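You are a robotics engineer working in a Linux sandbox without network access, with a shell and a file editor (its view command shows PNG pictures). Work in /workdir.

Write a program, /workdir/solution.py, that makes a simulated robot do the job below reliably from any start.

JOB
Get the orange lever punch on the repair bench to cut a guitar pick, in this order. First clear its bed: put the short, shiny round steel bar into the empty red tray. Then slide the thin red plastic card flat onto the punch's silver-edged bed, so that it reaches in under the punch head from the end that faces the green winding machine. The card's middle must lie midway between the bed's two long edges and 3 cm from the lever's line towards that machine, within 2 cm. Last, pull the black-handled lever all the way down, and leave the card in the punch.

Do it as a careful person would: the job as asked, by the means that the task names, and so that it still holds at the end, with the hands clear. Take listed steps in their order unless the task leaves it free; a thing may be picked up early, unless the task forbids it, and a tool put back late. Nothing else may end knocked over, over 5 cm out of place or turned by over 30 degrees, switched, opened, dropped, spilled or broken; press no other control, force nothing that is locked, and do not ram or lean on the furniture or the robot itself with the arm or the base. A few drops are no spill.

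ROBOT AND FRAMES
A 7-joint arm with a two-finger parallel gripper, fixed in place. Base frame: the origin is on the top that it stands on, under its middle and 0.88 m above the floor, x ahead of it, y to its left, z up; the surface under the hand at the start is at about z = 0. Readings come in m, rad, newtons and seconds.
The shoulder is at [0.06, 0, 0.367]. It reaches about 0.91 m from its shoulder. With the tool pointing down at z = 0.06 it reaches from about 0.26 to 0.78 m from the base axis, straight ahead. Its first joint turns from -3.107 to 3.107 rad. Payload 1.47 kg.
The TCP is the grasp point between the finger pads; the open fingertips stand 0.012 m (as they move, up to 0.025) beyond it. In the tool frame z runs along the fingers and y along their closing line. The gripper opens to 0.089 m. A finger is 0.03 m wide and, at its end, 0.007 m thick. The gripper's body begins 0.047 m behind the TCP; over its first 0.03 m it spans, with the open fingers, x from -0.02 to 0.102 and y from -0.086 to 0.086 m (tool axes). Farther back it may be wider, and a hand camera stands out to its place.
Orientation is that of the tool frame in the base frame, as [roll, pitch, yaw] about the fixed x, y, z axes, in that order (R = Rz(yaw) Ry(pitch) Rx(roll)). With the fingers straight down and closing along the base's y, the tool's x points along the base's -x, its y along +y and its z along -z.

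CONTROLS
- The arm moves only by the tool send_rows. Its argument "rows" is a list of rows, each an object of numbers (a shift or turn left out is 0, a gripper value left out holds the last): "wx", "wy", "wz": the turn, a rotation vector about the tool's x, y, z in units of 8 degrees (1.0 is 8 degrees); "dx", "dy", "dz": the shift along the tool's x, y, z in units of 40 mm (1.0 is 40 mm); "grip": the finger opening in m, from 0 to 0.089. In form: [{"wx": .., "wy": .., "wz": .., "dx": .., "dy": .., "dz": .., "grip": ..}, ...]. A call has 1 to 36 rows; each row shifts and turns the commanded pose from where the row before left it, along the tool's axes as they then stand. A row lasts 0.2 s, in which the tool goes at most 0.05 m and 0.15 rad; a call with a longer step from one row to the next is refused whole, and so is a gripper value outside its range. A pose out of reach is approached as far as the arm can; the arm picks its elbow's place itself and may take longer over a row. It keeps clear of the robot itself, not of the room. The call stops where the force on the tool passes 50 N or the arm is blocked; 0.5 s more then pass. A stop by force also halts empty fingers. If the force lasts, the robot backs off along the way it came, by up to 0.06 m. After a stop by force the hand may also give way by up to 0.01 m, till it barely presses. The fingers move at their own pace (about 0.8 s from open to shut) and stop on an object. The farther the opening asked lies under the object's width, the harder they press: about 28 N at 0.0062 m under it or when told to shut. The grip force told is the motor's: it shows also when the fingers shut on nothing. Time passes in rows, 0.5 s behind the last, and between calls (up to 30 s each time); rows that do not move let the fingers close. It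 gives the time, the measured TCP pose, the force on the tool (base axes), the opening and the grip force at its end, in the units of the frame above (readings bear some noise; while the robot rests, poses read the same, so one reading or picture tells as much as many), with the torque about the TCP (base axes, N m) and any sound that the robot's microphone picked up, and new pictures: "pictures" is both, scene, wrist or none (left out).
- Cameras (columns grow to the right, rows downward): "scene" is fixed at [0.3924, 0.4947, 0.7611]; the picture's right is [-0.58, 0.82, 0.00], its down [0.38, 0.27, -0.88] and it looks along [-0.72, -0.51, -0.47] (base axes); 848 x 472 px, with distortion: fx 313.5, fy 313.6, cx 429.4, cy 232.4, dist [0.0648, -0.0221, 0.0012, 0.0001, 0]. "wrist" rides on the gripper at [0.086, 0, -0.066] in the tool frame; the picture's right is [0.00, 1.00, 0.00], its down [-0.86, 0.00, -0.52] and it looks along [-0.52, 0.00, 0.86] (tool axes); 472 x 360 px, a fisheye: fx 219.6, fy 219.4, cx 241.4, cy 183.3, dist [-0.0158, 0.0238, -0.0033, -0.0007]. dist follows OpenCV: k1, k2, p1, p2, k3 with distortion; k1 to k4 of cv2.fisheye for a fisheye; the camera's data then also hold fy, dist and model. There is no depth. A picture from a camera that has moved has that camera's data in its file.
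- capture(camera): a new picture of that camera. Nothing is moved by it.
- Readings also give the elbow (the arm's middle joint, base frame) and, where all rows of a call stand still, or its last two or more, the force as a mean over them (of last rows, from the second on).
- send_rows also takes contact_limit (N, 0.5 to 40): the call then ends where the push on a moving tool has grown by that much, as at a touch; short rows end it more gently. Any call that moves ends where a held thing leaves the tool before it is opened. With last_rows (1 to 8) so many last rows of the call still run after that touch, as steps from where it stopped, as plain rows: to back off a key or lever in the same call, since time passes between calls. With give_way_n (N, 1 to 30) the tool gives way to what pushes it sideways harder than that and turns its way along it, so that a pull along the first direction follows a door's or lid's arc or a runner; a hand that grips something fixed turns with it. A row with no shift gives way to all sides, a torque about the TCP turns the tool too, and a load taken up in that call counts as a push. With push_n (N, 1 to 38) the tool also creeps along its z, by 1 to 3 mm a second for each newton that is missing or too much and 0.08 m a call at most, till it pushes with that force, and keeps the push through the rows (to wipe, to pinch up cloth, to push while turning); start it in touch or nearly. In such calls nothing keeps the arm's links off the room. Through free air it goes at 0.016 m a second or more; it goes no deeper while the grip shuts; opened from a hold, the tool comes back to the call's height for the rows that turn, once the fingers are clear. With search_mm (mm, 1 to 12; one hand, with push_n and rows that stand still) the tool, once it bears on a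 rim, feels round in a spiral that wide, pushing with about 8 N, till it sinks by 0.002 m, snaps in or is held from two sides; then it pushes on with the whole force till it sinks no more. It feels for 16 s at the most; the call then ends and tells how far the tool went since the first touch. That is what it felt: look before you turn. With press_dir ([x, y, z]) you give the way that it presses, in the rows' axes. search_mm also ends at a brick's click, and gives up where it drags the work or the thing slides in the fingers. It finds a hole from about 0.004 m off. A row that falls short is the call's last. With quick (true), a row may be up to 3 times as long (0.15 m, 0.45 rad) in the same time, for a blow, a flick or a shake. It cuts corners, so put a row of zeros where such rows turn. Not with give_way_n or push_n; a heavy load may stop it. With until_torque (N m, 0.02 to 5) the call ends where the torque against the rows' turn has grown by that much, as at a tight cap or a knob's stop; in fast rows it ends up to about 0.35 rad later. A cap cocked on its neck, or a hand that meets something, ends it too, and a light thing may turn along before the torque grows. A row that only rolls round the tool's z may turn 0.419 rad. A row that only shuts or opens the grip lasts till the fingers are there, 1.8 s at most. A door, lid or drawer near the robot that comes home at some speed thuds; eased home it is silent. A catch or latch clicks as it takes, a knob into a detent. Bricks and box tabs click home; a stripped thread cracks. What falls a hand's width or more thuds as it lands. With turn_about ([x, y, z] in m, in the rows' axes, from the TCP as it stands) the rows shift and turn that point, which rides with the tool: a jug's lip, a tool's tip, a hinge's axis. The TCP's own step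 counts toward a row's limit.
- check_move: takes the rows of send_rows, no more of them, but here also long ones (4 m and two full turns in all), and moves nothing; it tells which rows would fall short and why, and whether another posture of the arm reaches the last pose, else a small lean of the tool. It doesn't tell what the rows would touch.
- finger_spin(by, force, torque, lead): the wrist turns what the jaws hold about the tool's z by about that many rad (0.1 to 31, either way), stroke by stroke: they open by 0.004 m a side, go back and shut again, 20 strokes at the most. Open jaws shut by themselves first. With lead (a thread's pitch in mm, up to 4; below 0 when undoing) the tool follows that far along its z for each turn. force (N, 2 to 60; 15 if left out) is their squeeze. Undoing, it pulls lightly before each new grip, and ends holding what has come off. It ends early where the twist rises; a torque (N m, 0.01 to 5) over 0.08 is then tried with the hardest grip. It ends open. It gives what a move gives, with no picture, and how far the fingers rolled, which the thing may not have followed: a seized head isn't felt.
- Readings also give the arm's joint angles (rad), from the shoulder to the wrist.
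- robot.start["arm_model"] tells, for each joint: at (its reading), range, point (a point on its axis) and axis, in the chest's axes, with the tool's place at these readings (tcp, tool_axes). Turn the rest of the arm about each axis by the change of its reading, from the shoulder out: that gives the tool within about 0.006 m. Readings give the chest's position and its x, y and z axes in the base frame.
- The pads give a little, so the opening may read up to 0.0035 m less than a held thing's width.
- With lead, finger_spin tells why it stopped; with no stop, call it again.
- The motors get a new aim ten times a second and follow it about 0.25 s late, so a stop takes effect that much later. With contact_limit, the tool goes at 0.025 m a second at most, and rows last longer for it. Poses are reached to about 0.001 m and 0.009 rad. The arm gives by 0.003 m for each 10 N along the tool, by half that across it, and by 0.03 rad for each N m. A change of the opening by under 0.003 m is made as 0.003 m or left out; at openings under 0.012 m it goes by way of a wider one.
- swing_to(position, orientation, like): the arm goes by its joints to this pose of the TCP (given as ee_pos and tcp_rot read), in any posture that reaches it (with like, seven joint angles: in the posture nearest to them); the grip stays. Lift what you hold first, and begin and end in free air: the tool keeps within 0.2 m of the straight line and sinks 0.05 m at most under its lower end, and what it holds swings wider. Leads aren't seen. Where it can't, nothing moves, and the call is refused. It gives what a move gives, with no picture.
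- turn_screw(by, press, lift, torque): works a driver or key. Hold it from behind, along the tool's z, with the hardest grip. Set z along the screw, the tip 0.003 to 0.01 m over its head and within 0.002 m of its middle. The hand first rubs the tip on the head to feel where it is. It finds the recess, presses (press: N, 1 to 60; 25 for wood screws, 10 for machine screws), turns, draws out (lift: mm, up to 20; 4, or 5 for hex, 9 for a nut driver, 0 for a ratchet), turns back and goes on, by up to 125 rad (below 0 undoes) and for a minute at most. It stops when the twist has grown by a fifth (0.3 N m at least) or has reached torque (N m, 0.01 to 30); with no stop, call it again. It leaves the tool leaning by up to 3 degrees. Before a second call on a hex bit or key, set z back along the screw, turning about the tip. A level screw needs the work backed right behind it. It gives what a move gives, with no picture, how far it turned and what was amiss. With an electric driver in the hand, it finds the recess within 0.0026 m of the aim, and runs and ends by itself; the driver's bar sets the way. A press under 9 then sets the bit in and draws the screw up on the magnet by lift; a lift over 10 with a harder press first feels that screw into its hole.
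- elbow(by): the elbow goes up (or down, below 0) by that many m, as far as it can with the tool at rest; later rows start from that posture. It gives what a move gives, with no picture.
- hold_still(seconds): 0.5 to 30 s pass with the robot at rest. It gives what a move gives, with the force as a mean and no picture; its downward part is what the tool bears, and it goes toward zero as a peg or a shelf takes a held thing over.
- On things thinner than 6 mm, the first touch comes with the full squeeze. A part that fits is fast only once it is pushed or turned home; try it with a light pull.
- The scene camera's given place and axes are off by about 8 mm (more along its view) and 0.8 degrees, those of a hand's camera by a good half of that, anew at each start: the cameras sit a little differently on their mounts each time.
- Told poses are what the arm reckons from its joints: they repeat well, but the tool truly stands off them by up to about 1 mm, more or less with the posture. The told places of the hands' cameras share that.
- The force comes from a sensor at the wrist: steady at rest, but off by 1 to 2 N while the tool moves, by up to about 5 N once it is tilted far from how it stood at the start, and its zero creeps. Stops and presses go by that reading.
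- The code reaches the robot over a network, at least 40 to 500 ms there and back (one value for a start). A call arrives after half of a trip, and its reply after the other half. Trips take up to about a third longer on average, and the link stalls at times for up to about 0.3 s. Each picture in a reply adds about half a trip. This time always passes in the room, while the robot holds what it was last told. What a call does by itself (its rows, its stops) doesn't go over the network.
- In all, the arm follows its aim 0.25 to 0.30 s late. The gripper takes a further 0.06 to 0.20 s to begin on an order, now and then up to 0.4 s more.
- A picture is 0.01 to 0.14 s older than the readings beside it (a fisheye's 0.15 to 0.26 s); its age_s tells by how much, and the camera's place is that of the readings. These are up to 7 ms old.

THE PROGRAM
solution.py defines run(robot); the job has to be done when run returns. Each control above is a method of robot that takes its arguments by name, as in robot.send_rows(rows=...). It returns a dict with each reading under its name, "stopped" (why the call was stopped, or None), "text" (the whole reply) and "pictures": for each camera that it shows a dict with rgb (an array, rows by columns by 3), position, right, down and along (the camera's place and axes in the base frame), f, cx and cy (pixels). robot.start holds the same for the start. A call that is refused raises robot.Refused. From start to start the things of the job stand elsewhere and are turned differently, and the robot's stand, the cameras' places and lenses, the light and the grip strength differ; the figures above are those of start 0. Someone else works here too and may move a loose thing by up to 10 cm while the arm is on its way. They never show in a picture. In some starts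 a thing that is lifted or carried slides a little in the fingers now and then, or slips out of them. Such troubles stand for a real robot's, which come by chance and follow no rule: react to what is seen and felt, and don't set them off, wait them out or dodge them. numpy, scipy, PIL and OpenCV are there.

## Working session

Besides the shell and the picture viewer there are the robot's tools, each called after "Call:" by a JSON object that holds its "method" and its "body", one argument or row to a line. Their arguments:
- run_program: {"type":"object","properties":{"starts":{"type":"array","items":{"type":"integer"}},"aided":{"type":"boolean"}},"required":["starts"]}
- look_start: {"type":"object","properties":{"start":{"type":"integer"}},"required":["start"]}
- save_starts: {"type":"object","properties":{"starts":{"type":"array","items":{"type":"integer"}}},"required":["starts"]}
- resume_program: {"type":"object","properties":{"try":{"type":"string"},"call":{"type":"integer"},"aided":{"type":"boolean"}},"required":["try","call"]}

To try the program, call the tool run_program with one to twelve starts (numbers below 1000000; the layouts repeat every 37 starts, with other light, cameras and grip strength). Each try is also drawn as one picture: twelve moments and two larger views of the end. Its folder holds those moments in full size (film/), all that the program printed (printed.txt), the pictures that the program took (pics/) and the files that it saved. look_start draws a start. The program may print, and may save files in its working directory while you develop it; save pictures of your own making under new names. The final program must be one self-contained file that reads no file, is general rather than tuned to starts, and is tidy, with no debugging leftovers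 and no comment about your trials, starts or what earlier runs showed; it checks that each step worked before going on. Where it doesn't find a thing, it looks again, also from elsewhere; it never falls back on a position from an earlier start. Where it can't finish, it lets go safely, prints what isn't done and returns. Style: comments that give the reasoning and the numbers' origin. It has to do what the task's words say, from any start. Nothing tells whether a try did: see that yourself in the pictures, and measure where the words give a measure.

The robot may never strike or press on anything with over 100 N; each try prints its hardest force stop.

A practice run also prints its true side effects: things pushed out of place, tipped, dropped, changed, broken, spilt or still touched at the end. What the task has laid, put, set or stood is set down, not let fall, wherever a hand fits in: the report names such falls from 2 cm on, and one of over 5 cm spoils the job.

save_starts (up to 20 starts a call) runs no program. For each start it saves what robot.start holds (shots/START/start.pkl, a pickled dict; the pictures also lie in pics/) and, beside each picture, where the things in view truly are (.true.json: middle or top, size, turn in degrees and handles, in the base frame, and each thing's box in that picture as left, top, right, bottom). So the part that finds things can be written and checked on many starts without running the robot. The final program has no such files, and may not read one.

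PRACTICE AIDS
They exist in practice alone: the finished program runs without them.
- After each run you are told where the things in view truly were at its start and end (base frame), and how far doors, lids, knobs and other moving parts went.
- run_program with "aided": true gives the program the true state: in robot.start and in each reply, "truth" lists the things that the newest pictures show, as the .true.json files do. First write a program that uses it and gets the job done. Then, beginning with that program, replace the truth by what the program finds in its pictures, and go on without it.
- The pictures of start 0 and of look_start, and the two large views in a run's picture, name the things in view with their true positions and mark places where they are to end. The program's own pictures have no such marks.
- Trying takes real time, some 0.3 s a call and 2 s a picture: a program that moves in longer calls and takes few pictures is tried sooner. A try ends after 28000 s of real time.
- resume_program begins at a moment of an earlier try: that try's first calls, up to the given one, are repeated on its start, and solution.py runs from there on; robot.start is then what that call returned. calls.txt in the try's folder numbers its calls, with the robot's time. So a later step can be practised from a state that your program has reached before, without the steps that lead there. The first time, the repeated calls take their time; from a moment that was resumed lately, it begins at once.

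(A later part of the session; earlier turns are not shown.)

```bash
cd /workdir && ls && cat mk.sh && cat src/a_geom.py src/c_model.py src/log.py
```

```text
c1.py
c2.py
c3.py
crop.py
env.py
k1.py
k2.py
k3.py
kin.py
lib0.py
log.txt
m1.py
m2.py
m3.py
mk.sh
p1.py
p2.py
p3.py
p4.py
pics
runs
sheet.py
shots
solution.py
src
start0
tab.py
v
#!/bin/sh
cd /workdir; cat src/a_geom.py src/c_model.py src/log.py src/d_motion.py src/b_see.py src/e_job.py "$@" > solution.py
from itertools import product

import cv2
import numpy as np
from scipy.optimize import least_squares
from scipy.sparse.csgraph import dijkstra
from scipy.spatial.transform import Rotation

UP = np.array([0.0, 0.0, 1.0])


class Trouble(Exception):
    """A step that could not be done."""


# ---------------------------------------------------------------- geometry

def unit(v):
    v = np.asarray(v, float)
    return v / np.linalg.norm(v, axis=-1, keepdims=True)


def turn(axis, angle):
    return Rotation.from_rotvec(unit(axis) * angle).as_matrix()


def heading(angle):
    return np.array([np.cos(angle), np.sin(angle), 0.0])


def wrap(angle, period=2 * np.pi):
    return (angle + period / 2) % period - period / 2


def tool_axes(z, y):
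    """Tool orientation with the fingers along z, closing as nearly as can be along y."""
    z = unit(z)
    y = unit(y - z * np.dot(y, z))
    return np.column_stack([np.cross(y, z), y, z])


class Place:
    """Where a thing lies: the point under its middle, and its turn about the vertical."""

    def __init__(self, x, y, yaw, floor=0.0):
        self.origin = np.array([x, y, floor])
        self.yaw = yaw
        self.axes = turn(UP, yaw)

    def to_base(self, local):
        return self.origin + np.asarray(local, float) @ self.axes.T

    def to_local(self, point):
        return (np.asarray(point, float) - self.origin) @ self.axes

    def near(self, other, shift, angle):
        """Whether two oblong things lie alike."""
        return np.linalg.norm(self.origin - other.origin) < shift and abs(wrap(self.yaw - other.yaw, np.pi)) < angle


# ---------------------------------------------------------------- the robot's shape and the room's

def finger_reach(gap):
    """How far the fingertips stand beyond the TCP. Each finger rides on a 55 mm link,
    which gives the 12 mm (open) to 25 mm of the gripper's data."""
    return np.sqrt(0.055 ** 2 - (gap / 2 - 0.009) ** 2) - 0.030


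def hand_balls(gap):
    """The hand as balls (x, y, z, radius) in the tool frame, sized from its pictures."""
    tip, balls = finger_reach(gap), []
    for side in (-1, 1):
        for x in (-0.011, 0.0, 0.011):
            for out, back, r in ((0.0035, 0.004, 0.004), (0.0035, 0.012, 0.004), (0.006, 0.023, 0.006),
                                 (0.008, 0.035, 0.008), (0.014, 0.047, 0.012), (0.031, 0.063, 0.013)):
                balls.append((x, side * (gap / 2 + out), tip - back, r))
        balls.append((0, side * (gap / 4 + 0.031), tip / 2 - 0.076, 0.013))
        for x in (-0.010, 0.010):
            balls += [(x, side * y, -0.056, 0.012) for y in (0.010, 0.026, 0.041)]
        balls += [(0, side * 0.029, -0.075, 0.027), (0, side * 0.021, -0.100, 0.034),
                  (0, side * 0.012, -0.130, 0.040)]
        balls += [(0.088, side * 0.008, -0.078, 0.022), (-0.045, side * 0.010, -0.108, 0.024)]
    balls += [(0.060, 0, -0.100, 0.016), (0, 0, -0.170, 0.058), (0, 0, -0.210, 0.048), (0, 0, -0.245, 0.050)]
    return np.array(balls)


def carried(balls, tcp, axes):
    """Balls of the tool frame in the base frame, for one pose or many."""
    centres = np.asarray(tcp)[..., None, :] + balls[:, :3] @ np.swapaxes(axes, -1, -2)
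    return np.concatenate([centres, np.broadcast_to(balls[:, 3:], centres[..., :1].shape)], -1)


class Arm:
    """Kinematics from robot.start["arm_model"]; all methods take many postures at once."""

    def __init__(self, start):
        model, chest = start["arm_model"], np.array(start["chest axes"]).T
        self.rest = np.array(model["at"])
        self.low, self.high = np.array(model["range"]).T
        self.points = start["chest position"] + np.array(model["point"]) @ chest.T
        self.axes = unit(np.array(model["axis"]) @ chest.T)
        self.tcp = start["chest position"] + chest @ model["tcp"]
        self.tool = Rotation.from_matrix(chest @ np.array(model["tool_axes"]).T).as_matrix()

    def forward(self, q):
        """TCP, tool axes, and each joint's point and axis."""
        q = np.atleast_2d(q)
        rot, shift, points, axes = np.tile(np.eye(3), (len(q), 1, 1)), np.zeros((len(q), 3)), [], []
        for point, axis, angle in zip(self.points, self.axes, (q - self.rest).T):
            points.append(rot @ point + shift)
            axes.append(rot @ axis)
            rot = rot @ Rotation.from_rotvec(angle[:, None] * axis).as_matrix()
            shift = points[-1] - rot @ point
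        return rot @ self.tcp + shift, rot @ self.tool, np.stack(points, 1), np.stack(axes, 1)

    def solve(self, position, axes, seeds, rounds=40):
        """Damped least squares from each seed: the postures, and which of them reach the pose."""
        q = np.array(np.atleast_2d(seeds), float)
        for _ in range(rounds):
            tcp, tool, points, joint_axes = self.forward(q)
            miss = np.hstack([position - tcp,
                              0.3 * Rotation.from_matrix(axes @ tool.transpose(0, 2, 1)).as_rotvec()])
            reached = np.linalg.norm(miss, axis=1) < 5e-4
            if reached.all():
                break
            jac = np.concatenate([np.cross(joint_axes, tcp[:, None] - points), 0.3 * joint_axes], 2)
            gram = jac.transpose(0, 2, 1) @ jac + 1e-4 * np.eye(6)
            step = (jac @ np.linalg.solve(gram, miss[..., None]))[..., 0]
            step /= np.maximum(1, np.abs(step).max(1, keepdims=True) / 0.4)
            q = np.clip(q + step, self.low, self.high)
        return q, reached

    def balls(self, q):
        """The links from the upper arm to the wrist as balls (x, y, z, radius)."""
        _, _, points, axes = self.forward(q)
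        shoulder, elbow, wrist = points[:, 1], points[:, 3], points[:, 5]
        balls = [((shoulder + elbow) / 2, 0.09)]
        for side in (-1, 1):
            balls += [(elbow + side * 0.05 * axes[:, 3], 0.07),
                      (wrist - 0.27 * axes[:, 4] + side * 0.03 * axes[:, 3], 0.06),
                      (wrist - 0.07 * axes[:, 4] + side * 0.035 * axes[:, 5], 0.05),
                      (wrist + side * 0.04 * axes[:, 5], 0.05)]
        balls += [(wrist - back * axes[:, 4], 0.055) for back in (0.13, 0.2)]
        return np.stack([np.c_[centre, np.full(len(centre), radius)] for centre, radius in balls], 1)

    def joint_room(self, q):
        return np.minimum(q - self.low, self.high - q).min(-1)


# The punch is bolted to the bench, so it and the furniture are given in the punch's own frame:
# origin on the bench under the bed's middle, x along the bed towards the winder, y towards the
# handle. Boxes are (x0, x1, y0, y1, z0, z1), measured in rectified pictures.
BENCH = (-0.33, 1.50, -0.16, 0.56, -0.04, 0.0)
FOOT = (-0.075, 0.075, -0.14, 0.10, 0.0, 0.010)
BLOCK = (-0.075, 0.075, -0.05, 0.04, 0.0, 0.040)
RIM = (-0.074, 0.074, -0.032, 0.032, 0.043, 0.043)   # the middle of the silver edge's top
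WINDER = (0.165, 0.43, -0.06, 0.08, 0.0, 0.016)
FURNITURE = {
    "bench": BENCH, "foot": FOOT, "bed": BLOCK, "winder foot": WINDER,
    "column": (-0.02, 0.02, -0.13, -0.05, 0.0, 0.125),
    "winder": (0.26, 0.39, -0.04, 0.06, 0.0, 0.135),
    "crank": (0.205, 0.26, -0.005, 0.025, 0.075, 0.152),
    "wall": (-1.50, 1.50, -0.50, -0.16, -0.10, 1.50),
    "window sill": (-0.20, 1.20, -0.30, -0.10, 0.31, 0.355),
    "record shelf": (-1.20, -0.30, -0.16, 0.16, 0.36, 0.40),
    "turntable": (-0.80, -0.33, -0.16, 0.30, -0.10, 0.03),
    "odds and ends": BENCH[:5] + (0.030,),   # small things lie about: long moves pass over them all
}
# The raised lever as rods (y0, z0, y1, z1, radius) in the plane x = 0.
LEVER = {
    "lever arm": (-0.11, 0.13, 0.01, 0.13, 0.0125),
    "punch head": (0.008, 0.125, 0.026, 0.091, 0.012),
    "lever rod": (0.01, 0.13, 0.105, 0.172, 0.008),
    "handle": (0.105, 0.172, 0.182, 0.207, 0.015),
}
PIVOT = np.array([0.0, -0.09, 0.13])
STROKE = np.radians(27)
STAND = (-0.14, 0.145, -0.135, 0.20, 0.0, 0.10)   # the plate that carries the arm, in the base frame
# The loose things about their own middles, lying on z = 0.
BAR = (-0.035, 0.035, -0.011, 0.011, 0.0, 0.020)
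TRAY = (-0.065, 0.065, -0.05, 0.05, 0.0, 0.030)
CARD = (-0.043, 0.043, -0.0275, 0.0275, 0.0, 0.001)
TIN = (-0.033, 0.033, -0.033, 0.033, 0.0, 0.021)
TRAY_WALL = 0.004   # its floor is as thick


def box_distance(points, box):
    beyond = np.maximum(np.array(box[::2]) - points, points - np.array(box[1::2]))
    return np.linalg.norm(np.maximum(beyond, 0), axis=-1) + np.minimum(beyond.max(-1), 0)


def rod_distance(points, a, b):
    along = np.clip((points - a) @ (b - a) / np.dot(b - a, b - a), 0, 1)
    return np.linalg.norm(points - a - along[..., None] * (b - a), axis=-1)


def inset(points, box):
    """How far inside the box's outline the points lie, seen from above."""
    return -box_distance(np.asarray(points)[..., :2], box[:4])


def corners(box):
    return np.array([(x, y, box[4]) for x in box[:2] for y in box[2:4]])


class Room:
    """What stands around the punch, and how far balls (x, y, z, radius) are from it."""

    def __init__(self, punch):
        self.punch, self.tray, self.tin = punch, None, None

    def gaps(self, balls):
        """For each obstacle, the least gap to any of the balls."""
        centres = balls[..., :3]
        local = self.punch.to_local(centres)
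        gaps = {name: box_distance(local, box) for name, box in FURNITURE.items()}
        for name, (y0, z0, y1, z1, radius) in LEVER.items():
            gaps[name] = rod_distance(local, np.array([0, y0, z0]), np.array([0, y1, z1])) - radius
        gaps["stand"] = box_distance(centres, STAND)
        if self.tin:
            gaps["tin"] = box_distance(self.tin.to_local(centres), TIN)
        if self.tray:
            inside = self.tray.to_local(centres)
            gaps["tray"] = np.hypot(np.maximum(np.abs(inset(inside, TRAY) - TRAY_WALL / 2) - TRAY_WALL / 2, 0),
                                    np.maximum(inside[..., 2] - TRAY[5], 0))
        return {name: (gap - balls[..., 3]).min(-1) for name, gap in gaps.items()}

    def floor(self, point):
        """The height of what a thing at this point lies on."""
        if self.tray and inset(self.tray.to_local(point), TRAY) > 0:
            return TRAY_WALL
        local = self.punch.to_local(point)
        return next((box[5] for box in (BLOCK, FOOT, WINDER) if inset(local, box) > 0), 0.0)

    def lever_balls(self):
        balls = []
        for y0, z0, y1, z1, radius in LEVER.values():
            line = np.linspace([0, y0, z0], [0, y1, z1], int(np.hypot(y1 - y0, z1 - z0) / radius) + 2)
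            balls += [(*point, radius) for point in self.punch.to_base(line)]
        return np.array(balls)


import sys, time
_LOGF = open('log.txt', 'w')
def LOG(hand, what, *a):
    n = hand.now; P = hand.room.punch if hand.room else Place(0, 0, 0)
    s = f"[{n['clock']:6.1f}] {what:6s}"
    if what == 'move':
        s += f" {np.round(P.to_local(hand.tcp), 4)} z{np.round(hand.axes[:, 2] @ P.axes, 2)} err {np.round((hand.tcp - hand.aim[0]) @ P.axes * 1000, 1)}"
        s += f" F {np.round(hand.force @ P.axes, 1)} gap {n['finger_gap']} q {np.round(hand.joints, 2)}"
        if n['stopped']: s += f" STOP {n['stopped'][:80]}"
        extra = [l for l in n['text'].split('\n') if l != n['stopped'] and l.split(':')[0] not in ('clock','ee_pos','tcp_rot','ft_force','ft_torque','finger_gap','grasp_force','joint angles','elbow','chest position','chest axes','mean force',"joints allow a turn about the tool's z of")]
        s += ' ' + ' '.join(extra)[:150]
    elif what == 'see':
        s += f" {a[1][1]} at {np.round(P.to_local(a[0].origin), 4)} yaw {np.degrees(wrap(a[0].yaw - P.yaw, np.pi)):.1f} score {a[2]:.2f} share {a[3]:.2f}"
    else:
        s += ' ' + ' '.join(str(np.round(x, 4)) if not isinstance(x, str) else x for x in a)
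    _LOGF.write(s + '\n'); _LOGF.flush()
```

```bash
cd /workdir && cat src/d_motion.py
```

```text
# ---------------------------------------------------------------- moving

def between(poses, count):
    """Poses (tcp, axes, ...) joined by straight moves, count to a move: arrays of TCPs and of axes."""
    tcps, axes = [poses[0][0]], [poses[0][1]]
    for (here, here_axes, *_), (there, there_axes, *_) in zip(poses, poses[1:]):
        spin = Rotation.from_matrix(here_axes.T @ there_axes).as_rotvec()
        for share in np.arange(1, count + 1) / count:
            tcps.append(here + share * (there - here))
            axes.append(here_axes @ Rotation.from_rotvec(share * spin).as_matrix())
    return np.array(tcps), np.array(axes)


class Hand:
    """Moves the arm: short straight moves by rows, long ones by checked paths of the joints."""

    def __init__(self, robot):
        self.robot, self.now = robot, robot.start
        self.arm, self.room = Arm(robot.start), None
        self.aim = self.tcp, self.axes   # the commanded pose, from which rows start
        self.opening = self.gap
        self.load = np.zeros((0, 4))     # balls of the held thing, in the tool frame
        self.random = np.random.default_rng(0)

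    tcp = property(lambda self: np.array(self.now["ee_pos"]))
    axes = property(lambda self: Rotation.from_euler("xyz", self.now["tcp_rot"]).as_matrix())
    joints = property(lambda self: np.array(self.now["joint angles"]))
    force = property(lambda self: np.array(self.now["ft_force"]))
    gap = property(lambda self: self.now["finger_gap"])

    @property
    def holding(self):
        """Shut fingers read 0 when empty and 1.2 mm on the card."""
        return self.opening == 0 and self.gap > 0.0005

    def take(self, reply, touch=False):
        """Note a move's reply. Returns whether it ended at a touch; any other stop is trouble."""
        self.now = reply
        LOG(self, 'move')
        if reply["stopped"]:
            self.aim = self.tcp, self.axes
            if not (touch and "as much as was asked" in reply["stopped"]):
                raise Trouble(reply["stopped"])
        return bool(reply["stopped"])

    def follow(self, poses, speed=0.12, **options):
        """Go through poses (tcp, axes[, opening]) at that speed in m/s. Returns whether it ended at a touch."""
        rows, (here, axes) = [], self.aim
        for target, target_axes, *opening in poses:
            spin = Rotation.from_matrix(axes.T @ target_axes).as_rotvec()
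            # A row lasts 0.2 s; a radian of turn counts as 0.3 m, the length of the hand.
            count = int(max(np.linalg.norm(target - here), 0.3 * np.linalg.norm(spin)) / (0.2 * speed)) + 1
            self.opening = opening[0] if opening else self.opening
            for _ in range(count):
                shift = axes.T @ (target - here) / count
                values = [*(shift / 0.04), *(spin / count / np.radians(8)), self.opening]
                rows.append(dict(zip(("dx", "dy", "dz", "wx", "wy", "wz", "grip"), map(float, values))))
                axes = axes @ Rotation.from_rotvec(spin / count).as_matrix()
            here = target
        self.aim = here, axes
        for first in range(0, len(rows), 36):
            if self.take(self.robot.send_rows(rows=rows[first:first + 36], **options), "contact_limit" in options):
                return True
        if "push_n" in options:
            self.aim = self.tcp, self.axes
        return False

    def shift(self, by, speed=0.12, **options):
        return self.follow([(self.aim[0] + by, self.aim[1])], speed, **options)

    def grip(self, opening):
        if opening != self.opening or opening == 0:
            self.opening = opening
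            self.take(self.robot.send_rows(rows=[{"grip": float(opening)}]))

    def balls(self, opening=None):
        return np.vstack([hand_balls(self.gap if opening is None else opening), self.load])

    def leeway(self, poses, balls, skip=()):
        """The least gap between the room and these balls of the tool on straight moves through the poses."""
        gaps = self.room.gaps(carried(balls, *between(poses, 4)))
        gaps["crank"] = gaps["crank"] - 0.008   # it turns at the lightest touch
        return min(gap.min() for name, gap in gaps.items() if name not in skip and name != "odds and ends")

    def gaps(self, q, hand=True):
        """The gap to each obstacle (rows) in each posture (columns)."""
        balls = self.arm.balls(q)
        if hand:
            balls = np.concatenate([balls, carried(self.balls(), *self.arm.forward(q)[:2])], 1)
        return np.array(list(self.room.gaps(balls).values()))

    def posture(self, poses, count=32):
        """The posture for the first pose from which the others follow best, and its cost (inf if none).
        Elbow-up seeds facing the pose keep the arm in one family of postures through the job."""
        target = poses[0][0] - self.arm.points[0]
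        q = self.random.uniform([-1.0, -0.2, -1.2, 1.6, -1.2, 0.9, -2.8], [1.0, 1.1, 1.2, 2.5, 1.2, 1.8, 2.8],
                                (count, 7))
        q[:, 0] += np.arctan2(target[1], target[0]) - 0.5 * q[:, 2]
        q[0] = self.joints
        first, cost = None, np.zeros(count)
        for target, axes, *_ in poses:
            q, reached = self.arm.solve(target, axes, q)
            first = q if first is None else first
            gap, room = self.gaps(q, hand=False).min(0), self.arm.joint_room(q)
            strain = 60 * np.maximum(0, 0.05 - gap) + 8 * np.maximum(0, 0.45 - room) + 0.4 * q[:, 2] ** 2
            cost = np.maximum(cost, np.where(reached & (gap > 0.01) & (room > 0.12), strain, np.inf))
        cost = cost + 0.15 * np.linalg.norm(first - self.joints, axis=1)
        return first[np.argmin(cost)], cost.min()

    def choose(self, plans, what):
        """Of plans (cost, poses, ...), the one that is cheapest with its posture's cost added."""
        best, tried = (np.inf, None), 0
        for plan in sorted(plans, key=lambda plan: plan[0]):
            if plan[0] > best[0] or tried >= (12 if best[1] else 60):
                break
            cost, tried = plan[0] + self.posture(plan[1])[1], tried + 1
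            best = min(best, (cost, plan), key=lambda pair: pair[0])
        if best[1] is None:
            raise Trouble(f"no room to {what}")
        LOG(self, 'choose', what, len(plans), best[0], best[1][0])
        return best[1][1:]

    def route(self, goal):
        """Corners of a path of the joints to the goal that keeps clear of the room."""
        start = self.joints
        ends = self.gaps(np.array([start, goal])) - 0.002

        def wanted(q):
            """35 mm from everything, but near the ends little more than the ends themselves have."""
            return np.minimum(0.035, np.minimum(ends[:, :1] + 0.04 * np.abs(q - start)[:, :6].max(1),
                                                ends[:, 1:] + 0.04 * np.abs(q - goal)[:, :6].max(1)))

        def clear(a, b):
            q = np.linspace(a, b, int(np.abs(b - a).max() / 0.04) + 2)
            return (self.gaps(q) >= wanted(q)).all()

        if clear(start, goal):
            return [goal]
        # A roadmap of postures that hold the hand above or beside the direct way, turned much as on
        # it, and of some close to the ends, which may lie in narrow places. Edges are checked only
        # when a shortest path wants them.
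        for spread in (0.04, 0.08, 0.12, 0.12):
            share = np.r_[np.tile([0.0, 1.0], 30), np.clip(self.random.uniform(-0.3, 1.3, 300), 0, 1)]
            scale = np.r_[np.full(60, 0.35), np.ones(300)][:, None]
            nodes = start + share[:, None] * (goal - start)
            tcp, axes, _, _ = self.arm.forward(nodes)
            tcp += scale * (self.random.normal(0, spread, tcp.shape) + self.random.uniform(0, 0.25, (360, 1)) * UP)
            axes = Rotation.from_rotvec(scale * self.random.normal(0, 3 * spread - 0.1, tcp.shape)).as_matrix() @ axes
            nodes, _ = self.arm.solve(tcp, axes, nodes, rounds=8)
            nodes = nodes[(self.arm.joint_room(nodes) > 0.1) & (self.gaps(nodes) > wanted(nodes) + 0.003).all(0)]
            nodes = np.vstack([start, goal, nodes[:160]])
            length = np.linalg.norm((nodes[:, None] - nodes) * [1, 1, 1, 1, 0.7, 0.7, 0.4], axis=2) ** 1.2 + 0.15
            checked = set()
            while len(checked) < 600:
                _, before = dijkstra(length, indices=0, return_predecessors=True)
                path = [1]
                while before[path[0]] >= 0:
                    path.insert(0, before[path[0]])
                if path[0] != 0:
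                    break
                for a, b in zip(path, path[1:]):
                    if (a, b) not in checked:
                        checked.add((a, b))
                        if not clear(nodes[a], nodes[b]):
                            length[a, b] = length[b, a] = 0
                            break
                else:
                    return list(nodes[path[1:]])
        raise Trouble("no clear way for the arm")

    def travel(self, poses):
        """Go to the first pose, in a posture that suits the poses after it."""
        goal, cost = self.posture(poses)
        if not np.isfinite(cost):
            raise Trouble("a pose is out of reach")
        for corner in self.route(goal):
            # Short swings, so that the arm's own path is the one that was checked.
            for q in np.linspace(self.joints, corner, int(np.abs(corner - self.joints)[:6].max() / 0.7) + 2)[1:]:
                tcps, axes, _, _ = self.arm.forward(np.linspace(self.joints, q, 7)[1:])
                try:
                    reply = self.robot.swing_to(position=tcps[-1].tolist(), like=q.tolist(),
                                                orientation=Rotation.from_matrix(axes[-1]).as_euler("xyz").tolist())
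                except self.robot.Refused:   # rows take the tool the same way, and pick the elbow's place themselves
                    LOG(self, 'refused', q)
                    self.follow(list(zip(tcps, axes)))
                else:
                    self.aim = tcps[-1], axes[-1]
                    self.take(reply)
```

```bash
cd /workdir && cat src/b_see.py
```

```text
# ---------------------------------------------------------------- seeing

class View:
    """A picture with its camera. mount corrects the camera's place (shift and turn in its own
    axes), cast its colours; hidden are balls (x, y, z, radius) that block the view."""

    def __init__(self, picture, mount=np.zeros(6), cast=np.zeros(3), hidden=np.zeros((0, 4))):
        self.picture, self.hidden = picture, hidden
        self.centre, self.axes = self.pose(mount)
        # Ratios of the colours do not change with brightness; adding 8 calms the grain in the dark.
        self.colour = np.log(cv2.GaussianBlur(np.float32(picture["rgb"]), (0, 0), 0.7) + 8) - np.float32(cast)
        red, green, blue = np.moveaxis(self.colour, 2, 0)
        self.warmth = red - blue                            # steel 0.1, wood 0.7, orange and red 1.3
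        self.redness = red - green - np.abs(green - blue)   # green -0.6, wood -0.1, orange 0, red 0.9

    def pose(self, mount):
        axes = np.array([self.picture[name] for name in ("right", "down", "along")])
        return self.picture["position"] + mount[:3] @ axes, Rotation.from_rotvec(mount[3:]).as_matrix() @ axes

    def sample(self, image, points):
        """The image's values at a 2-D array of points; NaN where the camera cannot see them."""
        camera, k = self.picture, self.picture["dist"]
        rays = unit(points - self.centre)
        x, y, z = np.moveaxis(rays @ self.axes.T, -1, 0)
        angle = np.arccos(np.clip(z, -1, 1))
        if camera["model"] == "fisheye":
            scale = angle * np.polyval([k[3], k[2], k[1], k[0], 1], angle ** 2) / (np.hypot(x, y) + 1e-9)
            x, y = x * scale, y * scale
        else:
            x, y = x / np.maximum(z, 0.1), y / np.maximum(z, 0.1)
            r2 = x * x + y * y
            scale = np.polyval([k[4], k[1], k[0], 1], r2)
            x, y = (x * scale + 2 * k[2] * x * y + k[3] * (r2 + 2 * x * x),
                    y * scale + 2 * k[3] * x * y + k[2] * (r2 + 2 * y * y))
        values = cv2.remap(np.float32(image), np.float32(camera["f"] * x + camera["cx"]),
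                           np.float32(camera["fy"] * y + camera["cy"]), cv2.INTER_LINEAR, borderValue=np.nan)
        unseen = angle > 1.04   # the fisheye's image circle; the other lens model folds back beyond it
        for ball in self.hidden:
            way = ball[:3] - self.centre
            if way @ way > (1.5 * ball[3]) ** 2:
                unseen |= rays @ way > np.sqrt(way @ way - ball[3] ** 2)
        values[unseen] = np.nan
        return values


def grid(place, xs, ys, height):
    x, y = np.meshgrid(xs, ys)
    return place.to_base(np.stack([x, y, np.full_like(x, height)], -1))


def search(chart, points, boxes, yaws):
    """Slide and turn a pattern over a chart (values at a grid of points along the base's axes, NaN
    for unseen). The pattern is boxes (sign, box); each scores its mean less that of a frame round it.
    Returns the best Place and its score."""
    step, chart = points[0, 1, 0] - points[0, 0, 0], np.nan_to_num(chart)
    size = int(1.6 * max(np.hypot(np.abs(box[:2]).max(), np.abs(box[2:4]).max()) for _, box in boxes) / step) + 1
    offsets = step * np.arange(-size, size + 1)
    best = None, -np.inf
    for yaw in yaws:
        local, kernel = grid(Place(0, 0, -yaw), offsets, offsets, 0)[..., :2], 0
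        for sign, (x0, x1, y0, y1, *_) in boxes:
            out = (np.abs(2 * local - [x0 + x1, y0 + y1]) / [x1 - x0, y1 - y0]).max(-1)
            inside, frame = out < 1, (out >= 1) & (out < 1.6)
            kernel = kernel + sign * (inside / inside.sum() - frame / frame.sum())
        score = cv2.filter2D(chart, -1, np.float32(kernel), borderType=cv2.BORDER_CONSTANT)
        at = np.unravel_index(np.argmax(score), score.shape)
        if score[at] > best[1]:
            best = Place(*points[at][:2], yaw), score[at]
    return best


def outline(box, place, eye):
    """Points and outward normals round a box's outline from the eye: the lower edge of the sides
    that face it, the upper edge of the others."""
    points, normals, eye = [], [], place.to_local(eye)
    for axis in (0, 1):
        for end, normal in zip(box[2 * axis:2 * axis + 2], (-np.eye(3)[axis], np.eye(3)[axis])):
            for along in np.arange(box[2 - 2 * axis] + 0.004, box[3 - 2 * axis] - 0.003, 0.003):
                point = np.array([along, along, box[5]])
                point[axis] = end
                point[2] = box[4] if (eye - point) @ normal > 0 else box[5]
                points.append(point)
                normals.append(normal)
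    return np.array(points), np.array(normals)


def fit(start, marks, reach, mount, calibrate=False):
    """Fit a Place to edges in pictures, and if asked the camera's mount too. marks are (view, image,
    box, line): the image falls outwards across the box's outline, or with line dips on it.
    Returns the Place, the mount, and the share of the outlines on which the marks were found."""
    numbers = np.r_[start.origin[:2], start.yaw, mount]
    free, floor = 9 if calibrate else 3, start.origin[2]
    # Unseen edges leave things as they were told; the mount is told to about 4 mm and 0.5 degrees.
    told, doubt = np.r_[numbers[:3], np.zeros(6)], np.r_[reach, reach, 0.2, np.repeat([0.004, 0.009], 3)]
    for span in (reach, reach / 2, 0.003):
        # Along each normal, in steps of 0.5 mm: a step is taken over 3 mm, a line against 4 mm each side.
        place, found, offsets = Place(*numbers[:3], floor), [], np.arange(-span - 0.004, span + 0.0041, 0.0005)
        for view, image, box, line in marks:
            view.centre, view.axes = view.pose(numbers[3:])
            points, normals = outline(box, place, view.centre)
            across = view.sample(image, place.to_base(points[:, None] + offsets[:, None] * normals[:, None]))
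            strength = np.nan_to_num((across[:, :-16] + across[:, 16:]) / 2 - across[:, 8:-8] if line
                                     else across[:, 5:-11] - across[:, 11:-5])
            seen = strength.max(1) > 0.1
            spots = place.to_base(points + offsets[8 + strength.argmax(1), None] * normals)
            found.append((view, (spots[seen] - view.centre) @ view.axes.T, points[seen], normals[seen], len(seen)))

        def misses(guess):
            guess, result = np.r_[guess, numbers[free:]], []
            for view, rays, points, normals, _ in found:
                centre, axes = view.pose(guess[3:])
                rays = rays @ axes
                spots = centre + rays * ((floor + points[:, 2] - centre[2]) / rays[:, 2])[:, None]
                result.append(((Place(*guess[:3]).to_local(spots) - points) * normals).sum(1))
            return np.concatenate(result + [0.0005 * (guess - told) / doubt])

        numbers[:free] = least_squares(misses, numbers[:free], loss="cauchy", f_scale=span / 5, x_scale=0.01).x
    share = (np.abs(misses(numbers[:free])[:-9]) < 0.0015).sum() / sum(entry[-1] for entry in found)
    return Place(*numbers[:3], floor), numbers[3:], share


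def soft(values, low, high):
    """-0.5 at low, 0.5 at high: no evidence is 0, and a perfect match scores 1."""
    return np.clip((values - low) / (high - low), 0, 1) - 0.5


def find_punch(views):
    """Roughly where the punch stands, and how surely: an orange oblong with the winder's green one beside it."""
    points = grid(Place(0, 0, 0), np.arange(-0.5, 1.1, 0.008), np.arange(-1.0, 1.0, 0.008), 0.02)
    chart = 0
    for view in views:
        warmth, redness = view.sample(view.warmth, points), view.sample(view.redness, points)
        warmth -= np.nanpercentile(warmth, 70)   # most of what is seen is wood, and the rest colder
        chart += np.nan_to_num(np.clip(warmth, 0, 0.4) * (redness < 0.4) - np.clip(-0.2 - redness, 0, 0.3))
    return search(chart, points, [(1, FOOT), (-1, WINDER)], np.radians(np.arange(0, 360, 3)))


class Eyes:
    """Takes pictures with the hand's camera and finds the loose things in them."""

    def __init__(self, hand):
        self.hand, self.mount, self.cast = hand, np.zeros(6), np.zeros(3)

    def view(self):
        hand = self.hand
        picture = hand.robot.capture(camera="wrist")["pictures"]["wrist"]
        hidden = np.vstack([carried(hand.balls(), hand.tcp, hand.axes), hand.room.lever_balls()])
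        return View(picture, self.mount, self.cast, hidden + [0, 0, 0, 0.002])

    def balance(self, view):
        """Take the colour cast from the bench in front of the punch, which is to read (150, 112, 72)."""
        points = grid(self.hand.room.punch, np.arange(-0.2, 0.3, 0.01), np.arange(0.11, 0.45, 0.01), 0)
        wood = np.nanmedian(view.sample(view.colour, points).reshape(-1, 3), 0)
        self.cast = self.cast + wood - np.log(np.array([150.0, 112.0, 72.0]) + 8)

    def locate(self, view, image, box, floor, near, reach, least, blank=None):
        """A box lying on that floor within reach of a point: (how good the match is, Place or None)."""
        steps = np.arange(-reach, reach, 0.002 if reach < 0.2 else 0.003)
        points = grid(Place(*near[:2], 0), steps, steps, floor + (box[4] + box[5]) / 2)
        chart = view.sample(image, points)
        if blank:
            chart[inset(blank.to_local(points), TRAY) > -0.008] = np.nan
        place, score = search(chart, points, [(1, box)], np.radians(np.arange(0, 180, 6)))
        place.origin[2] = floor
        place, _, share = fit(place, [(view, image, box, False)], 0.008, self.mount)
        LOG(self.hand, 'see', place, box, score, share)
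        return (score + 0.3 * share, place) if score > least else (0, None)

    def tray(self, view, near, reach):
        return self.locate(view, soft(view.redness, 0.1, 0.5), TRAY, 0.0, near, reach, 0.65)[1]

    def card(self, view, near, reach):
        """The card's size in the picture tells whether it lies on the bench, the tin or the bed."""
        found = [self.locate(view, soft(view.redness, 0.1, 0.5), CARD, floor, near, reach, 0.55, self.hand.room.tray)
                 for floor in (0.0, TIN[5], BLOCK[5])]
        return max(found, key=lambda match: match[0])[1]

    def bar(self, view, near, reach):
        """Steel is colder than wood and paint, and not green or blue. The bar's flanks mirror what
        it lies on, so it shows as a strip near its top."""
        room, strip = self.hand.room, (-0.034, 0.034, -0.01, 0.01, 0.015, 0.015)
        steel = np.where(view.redness > -0.4, soft(-view.warmth, -0.9, -0.2), -0.5)
        found = [self.locate(view, steel, strip, floor, near, reach, 0.52) for floor in (TRAY_WALL, BLOCK[5])]
        found = [(score, bar) for score, bar in found if bar and abs(room.floor(bar.origin) - bar.origin[2]) < 0.015]
        bar = max(found, key=lambda match: match[0], default=(0, None))[1]
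        if bar:
            bar.origin[2] = room.floor(bar.origin)
        return bar
```

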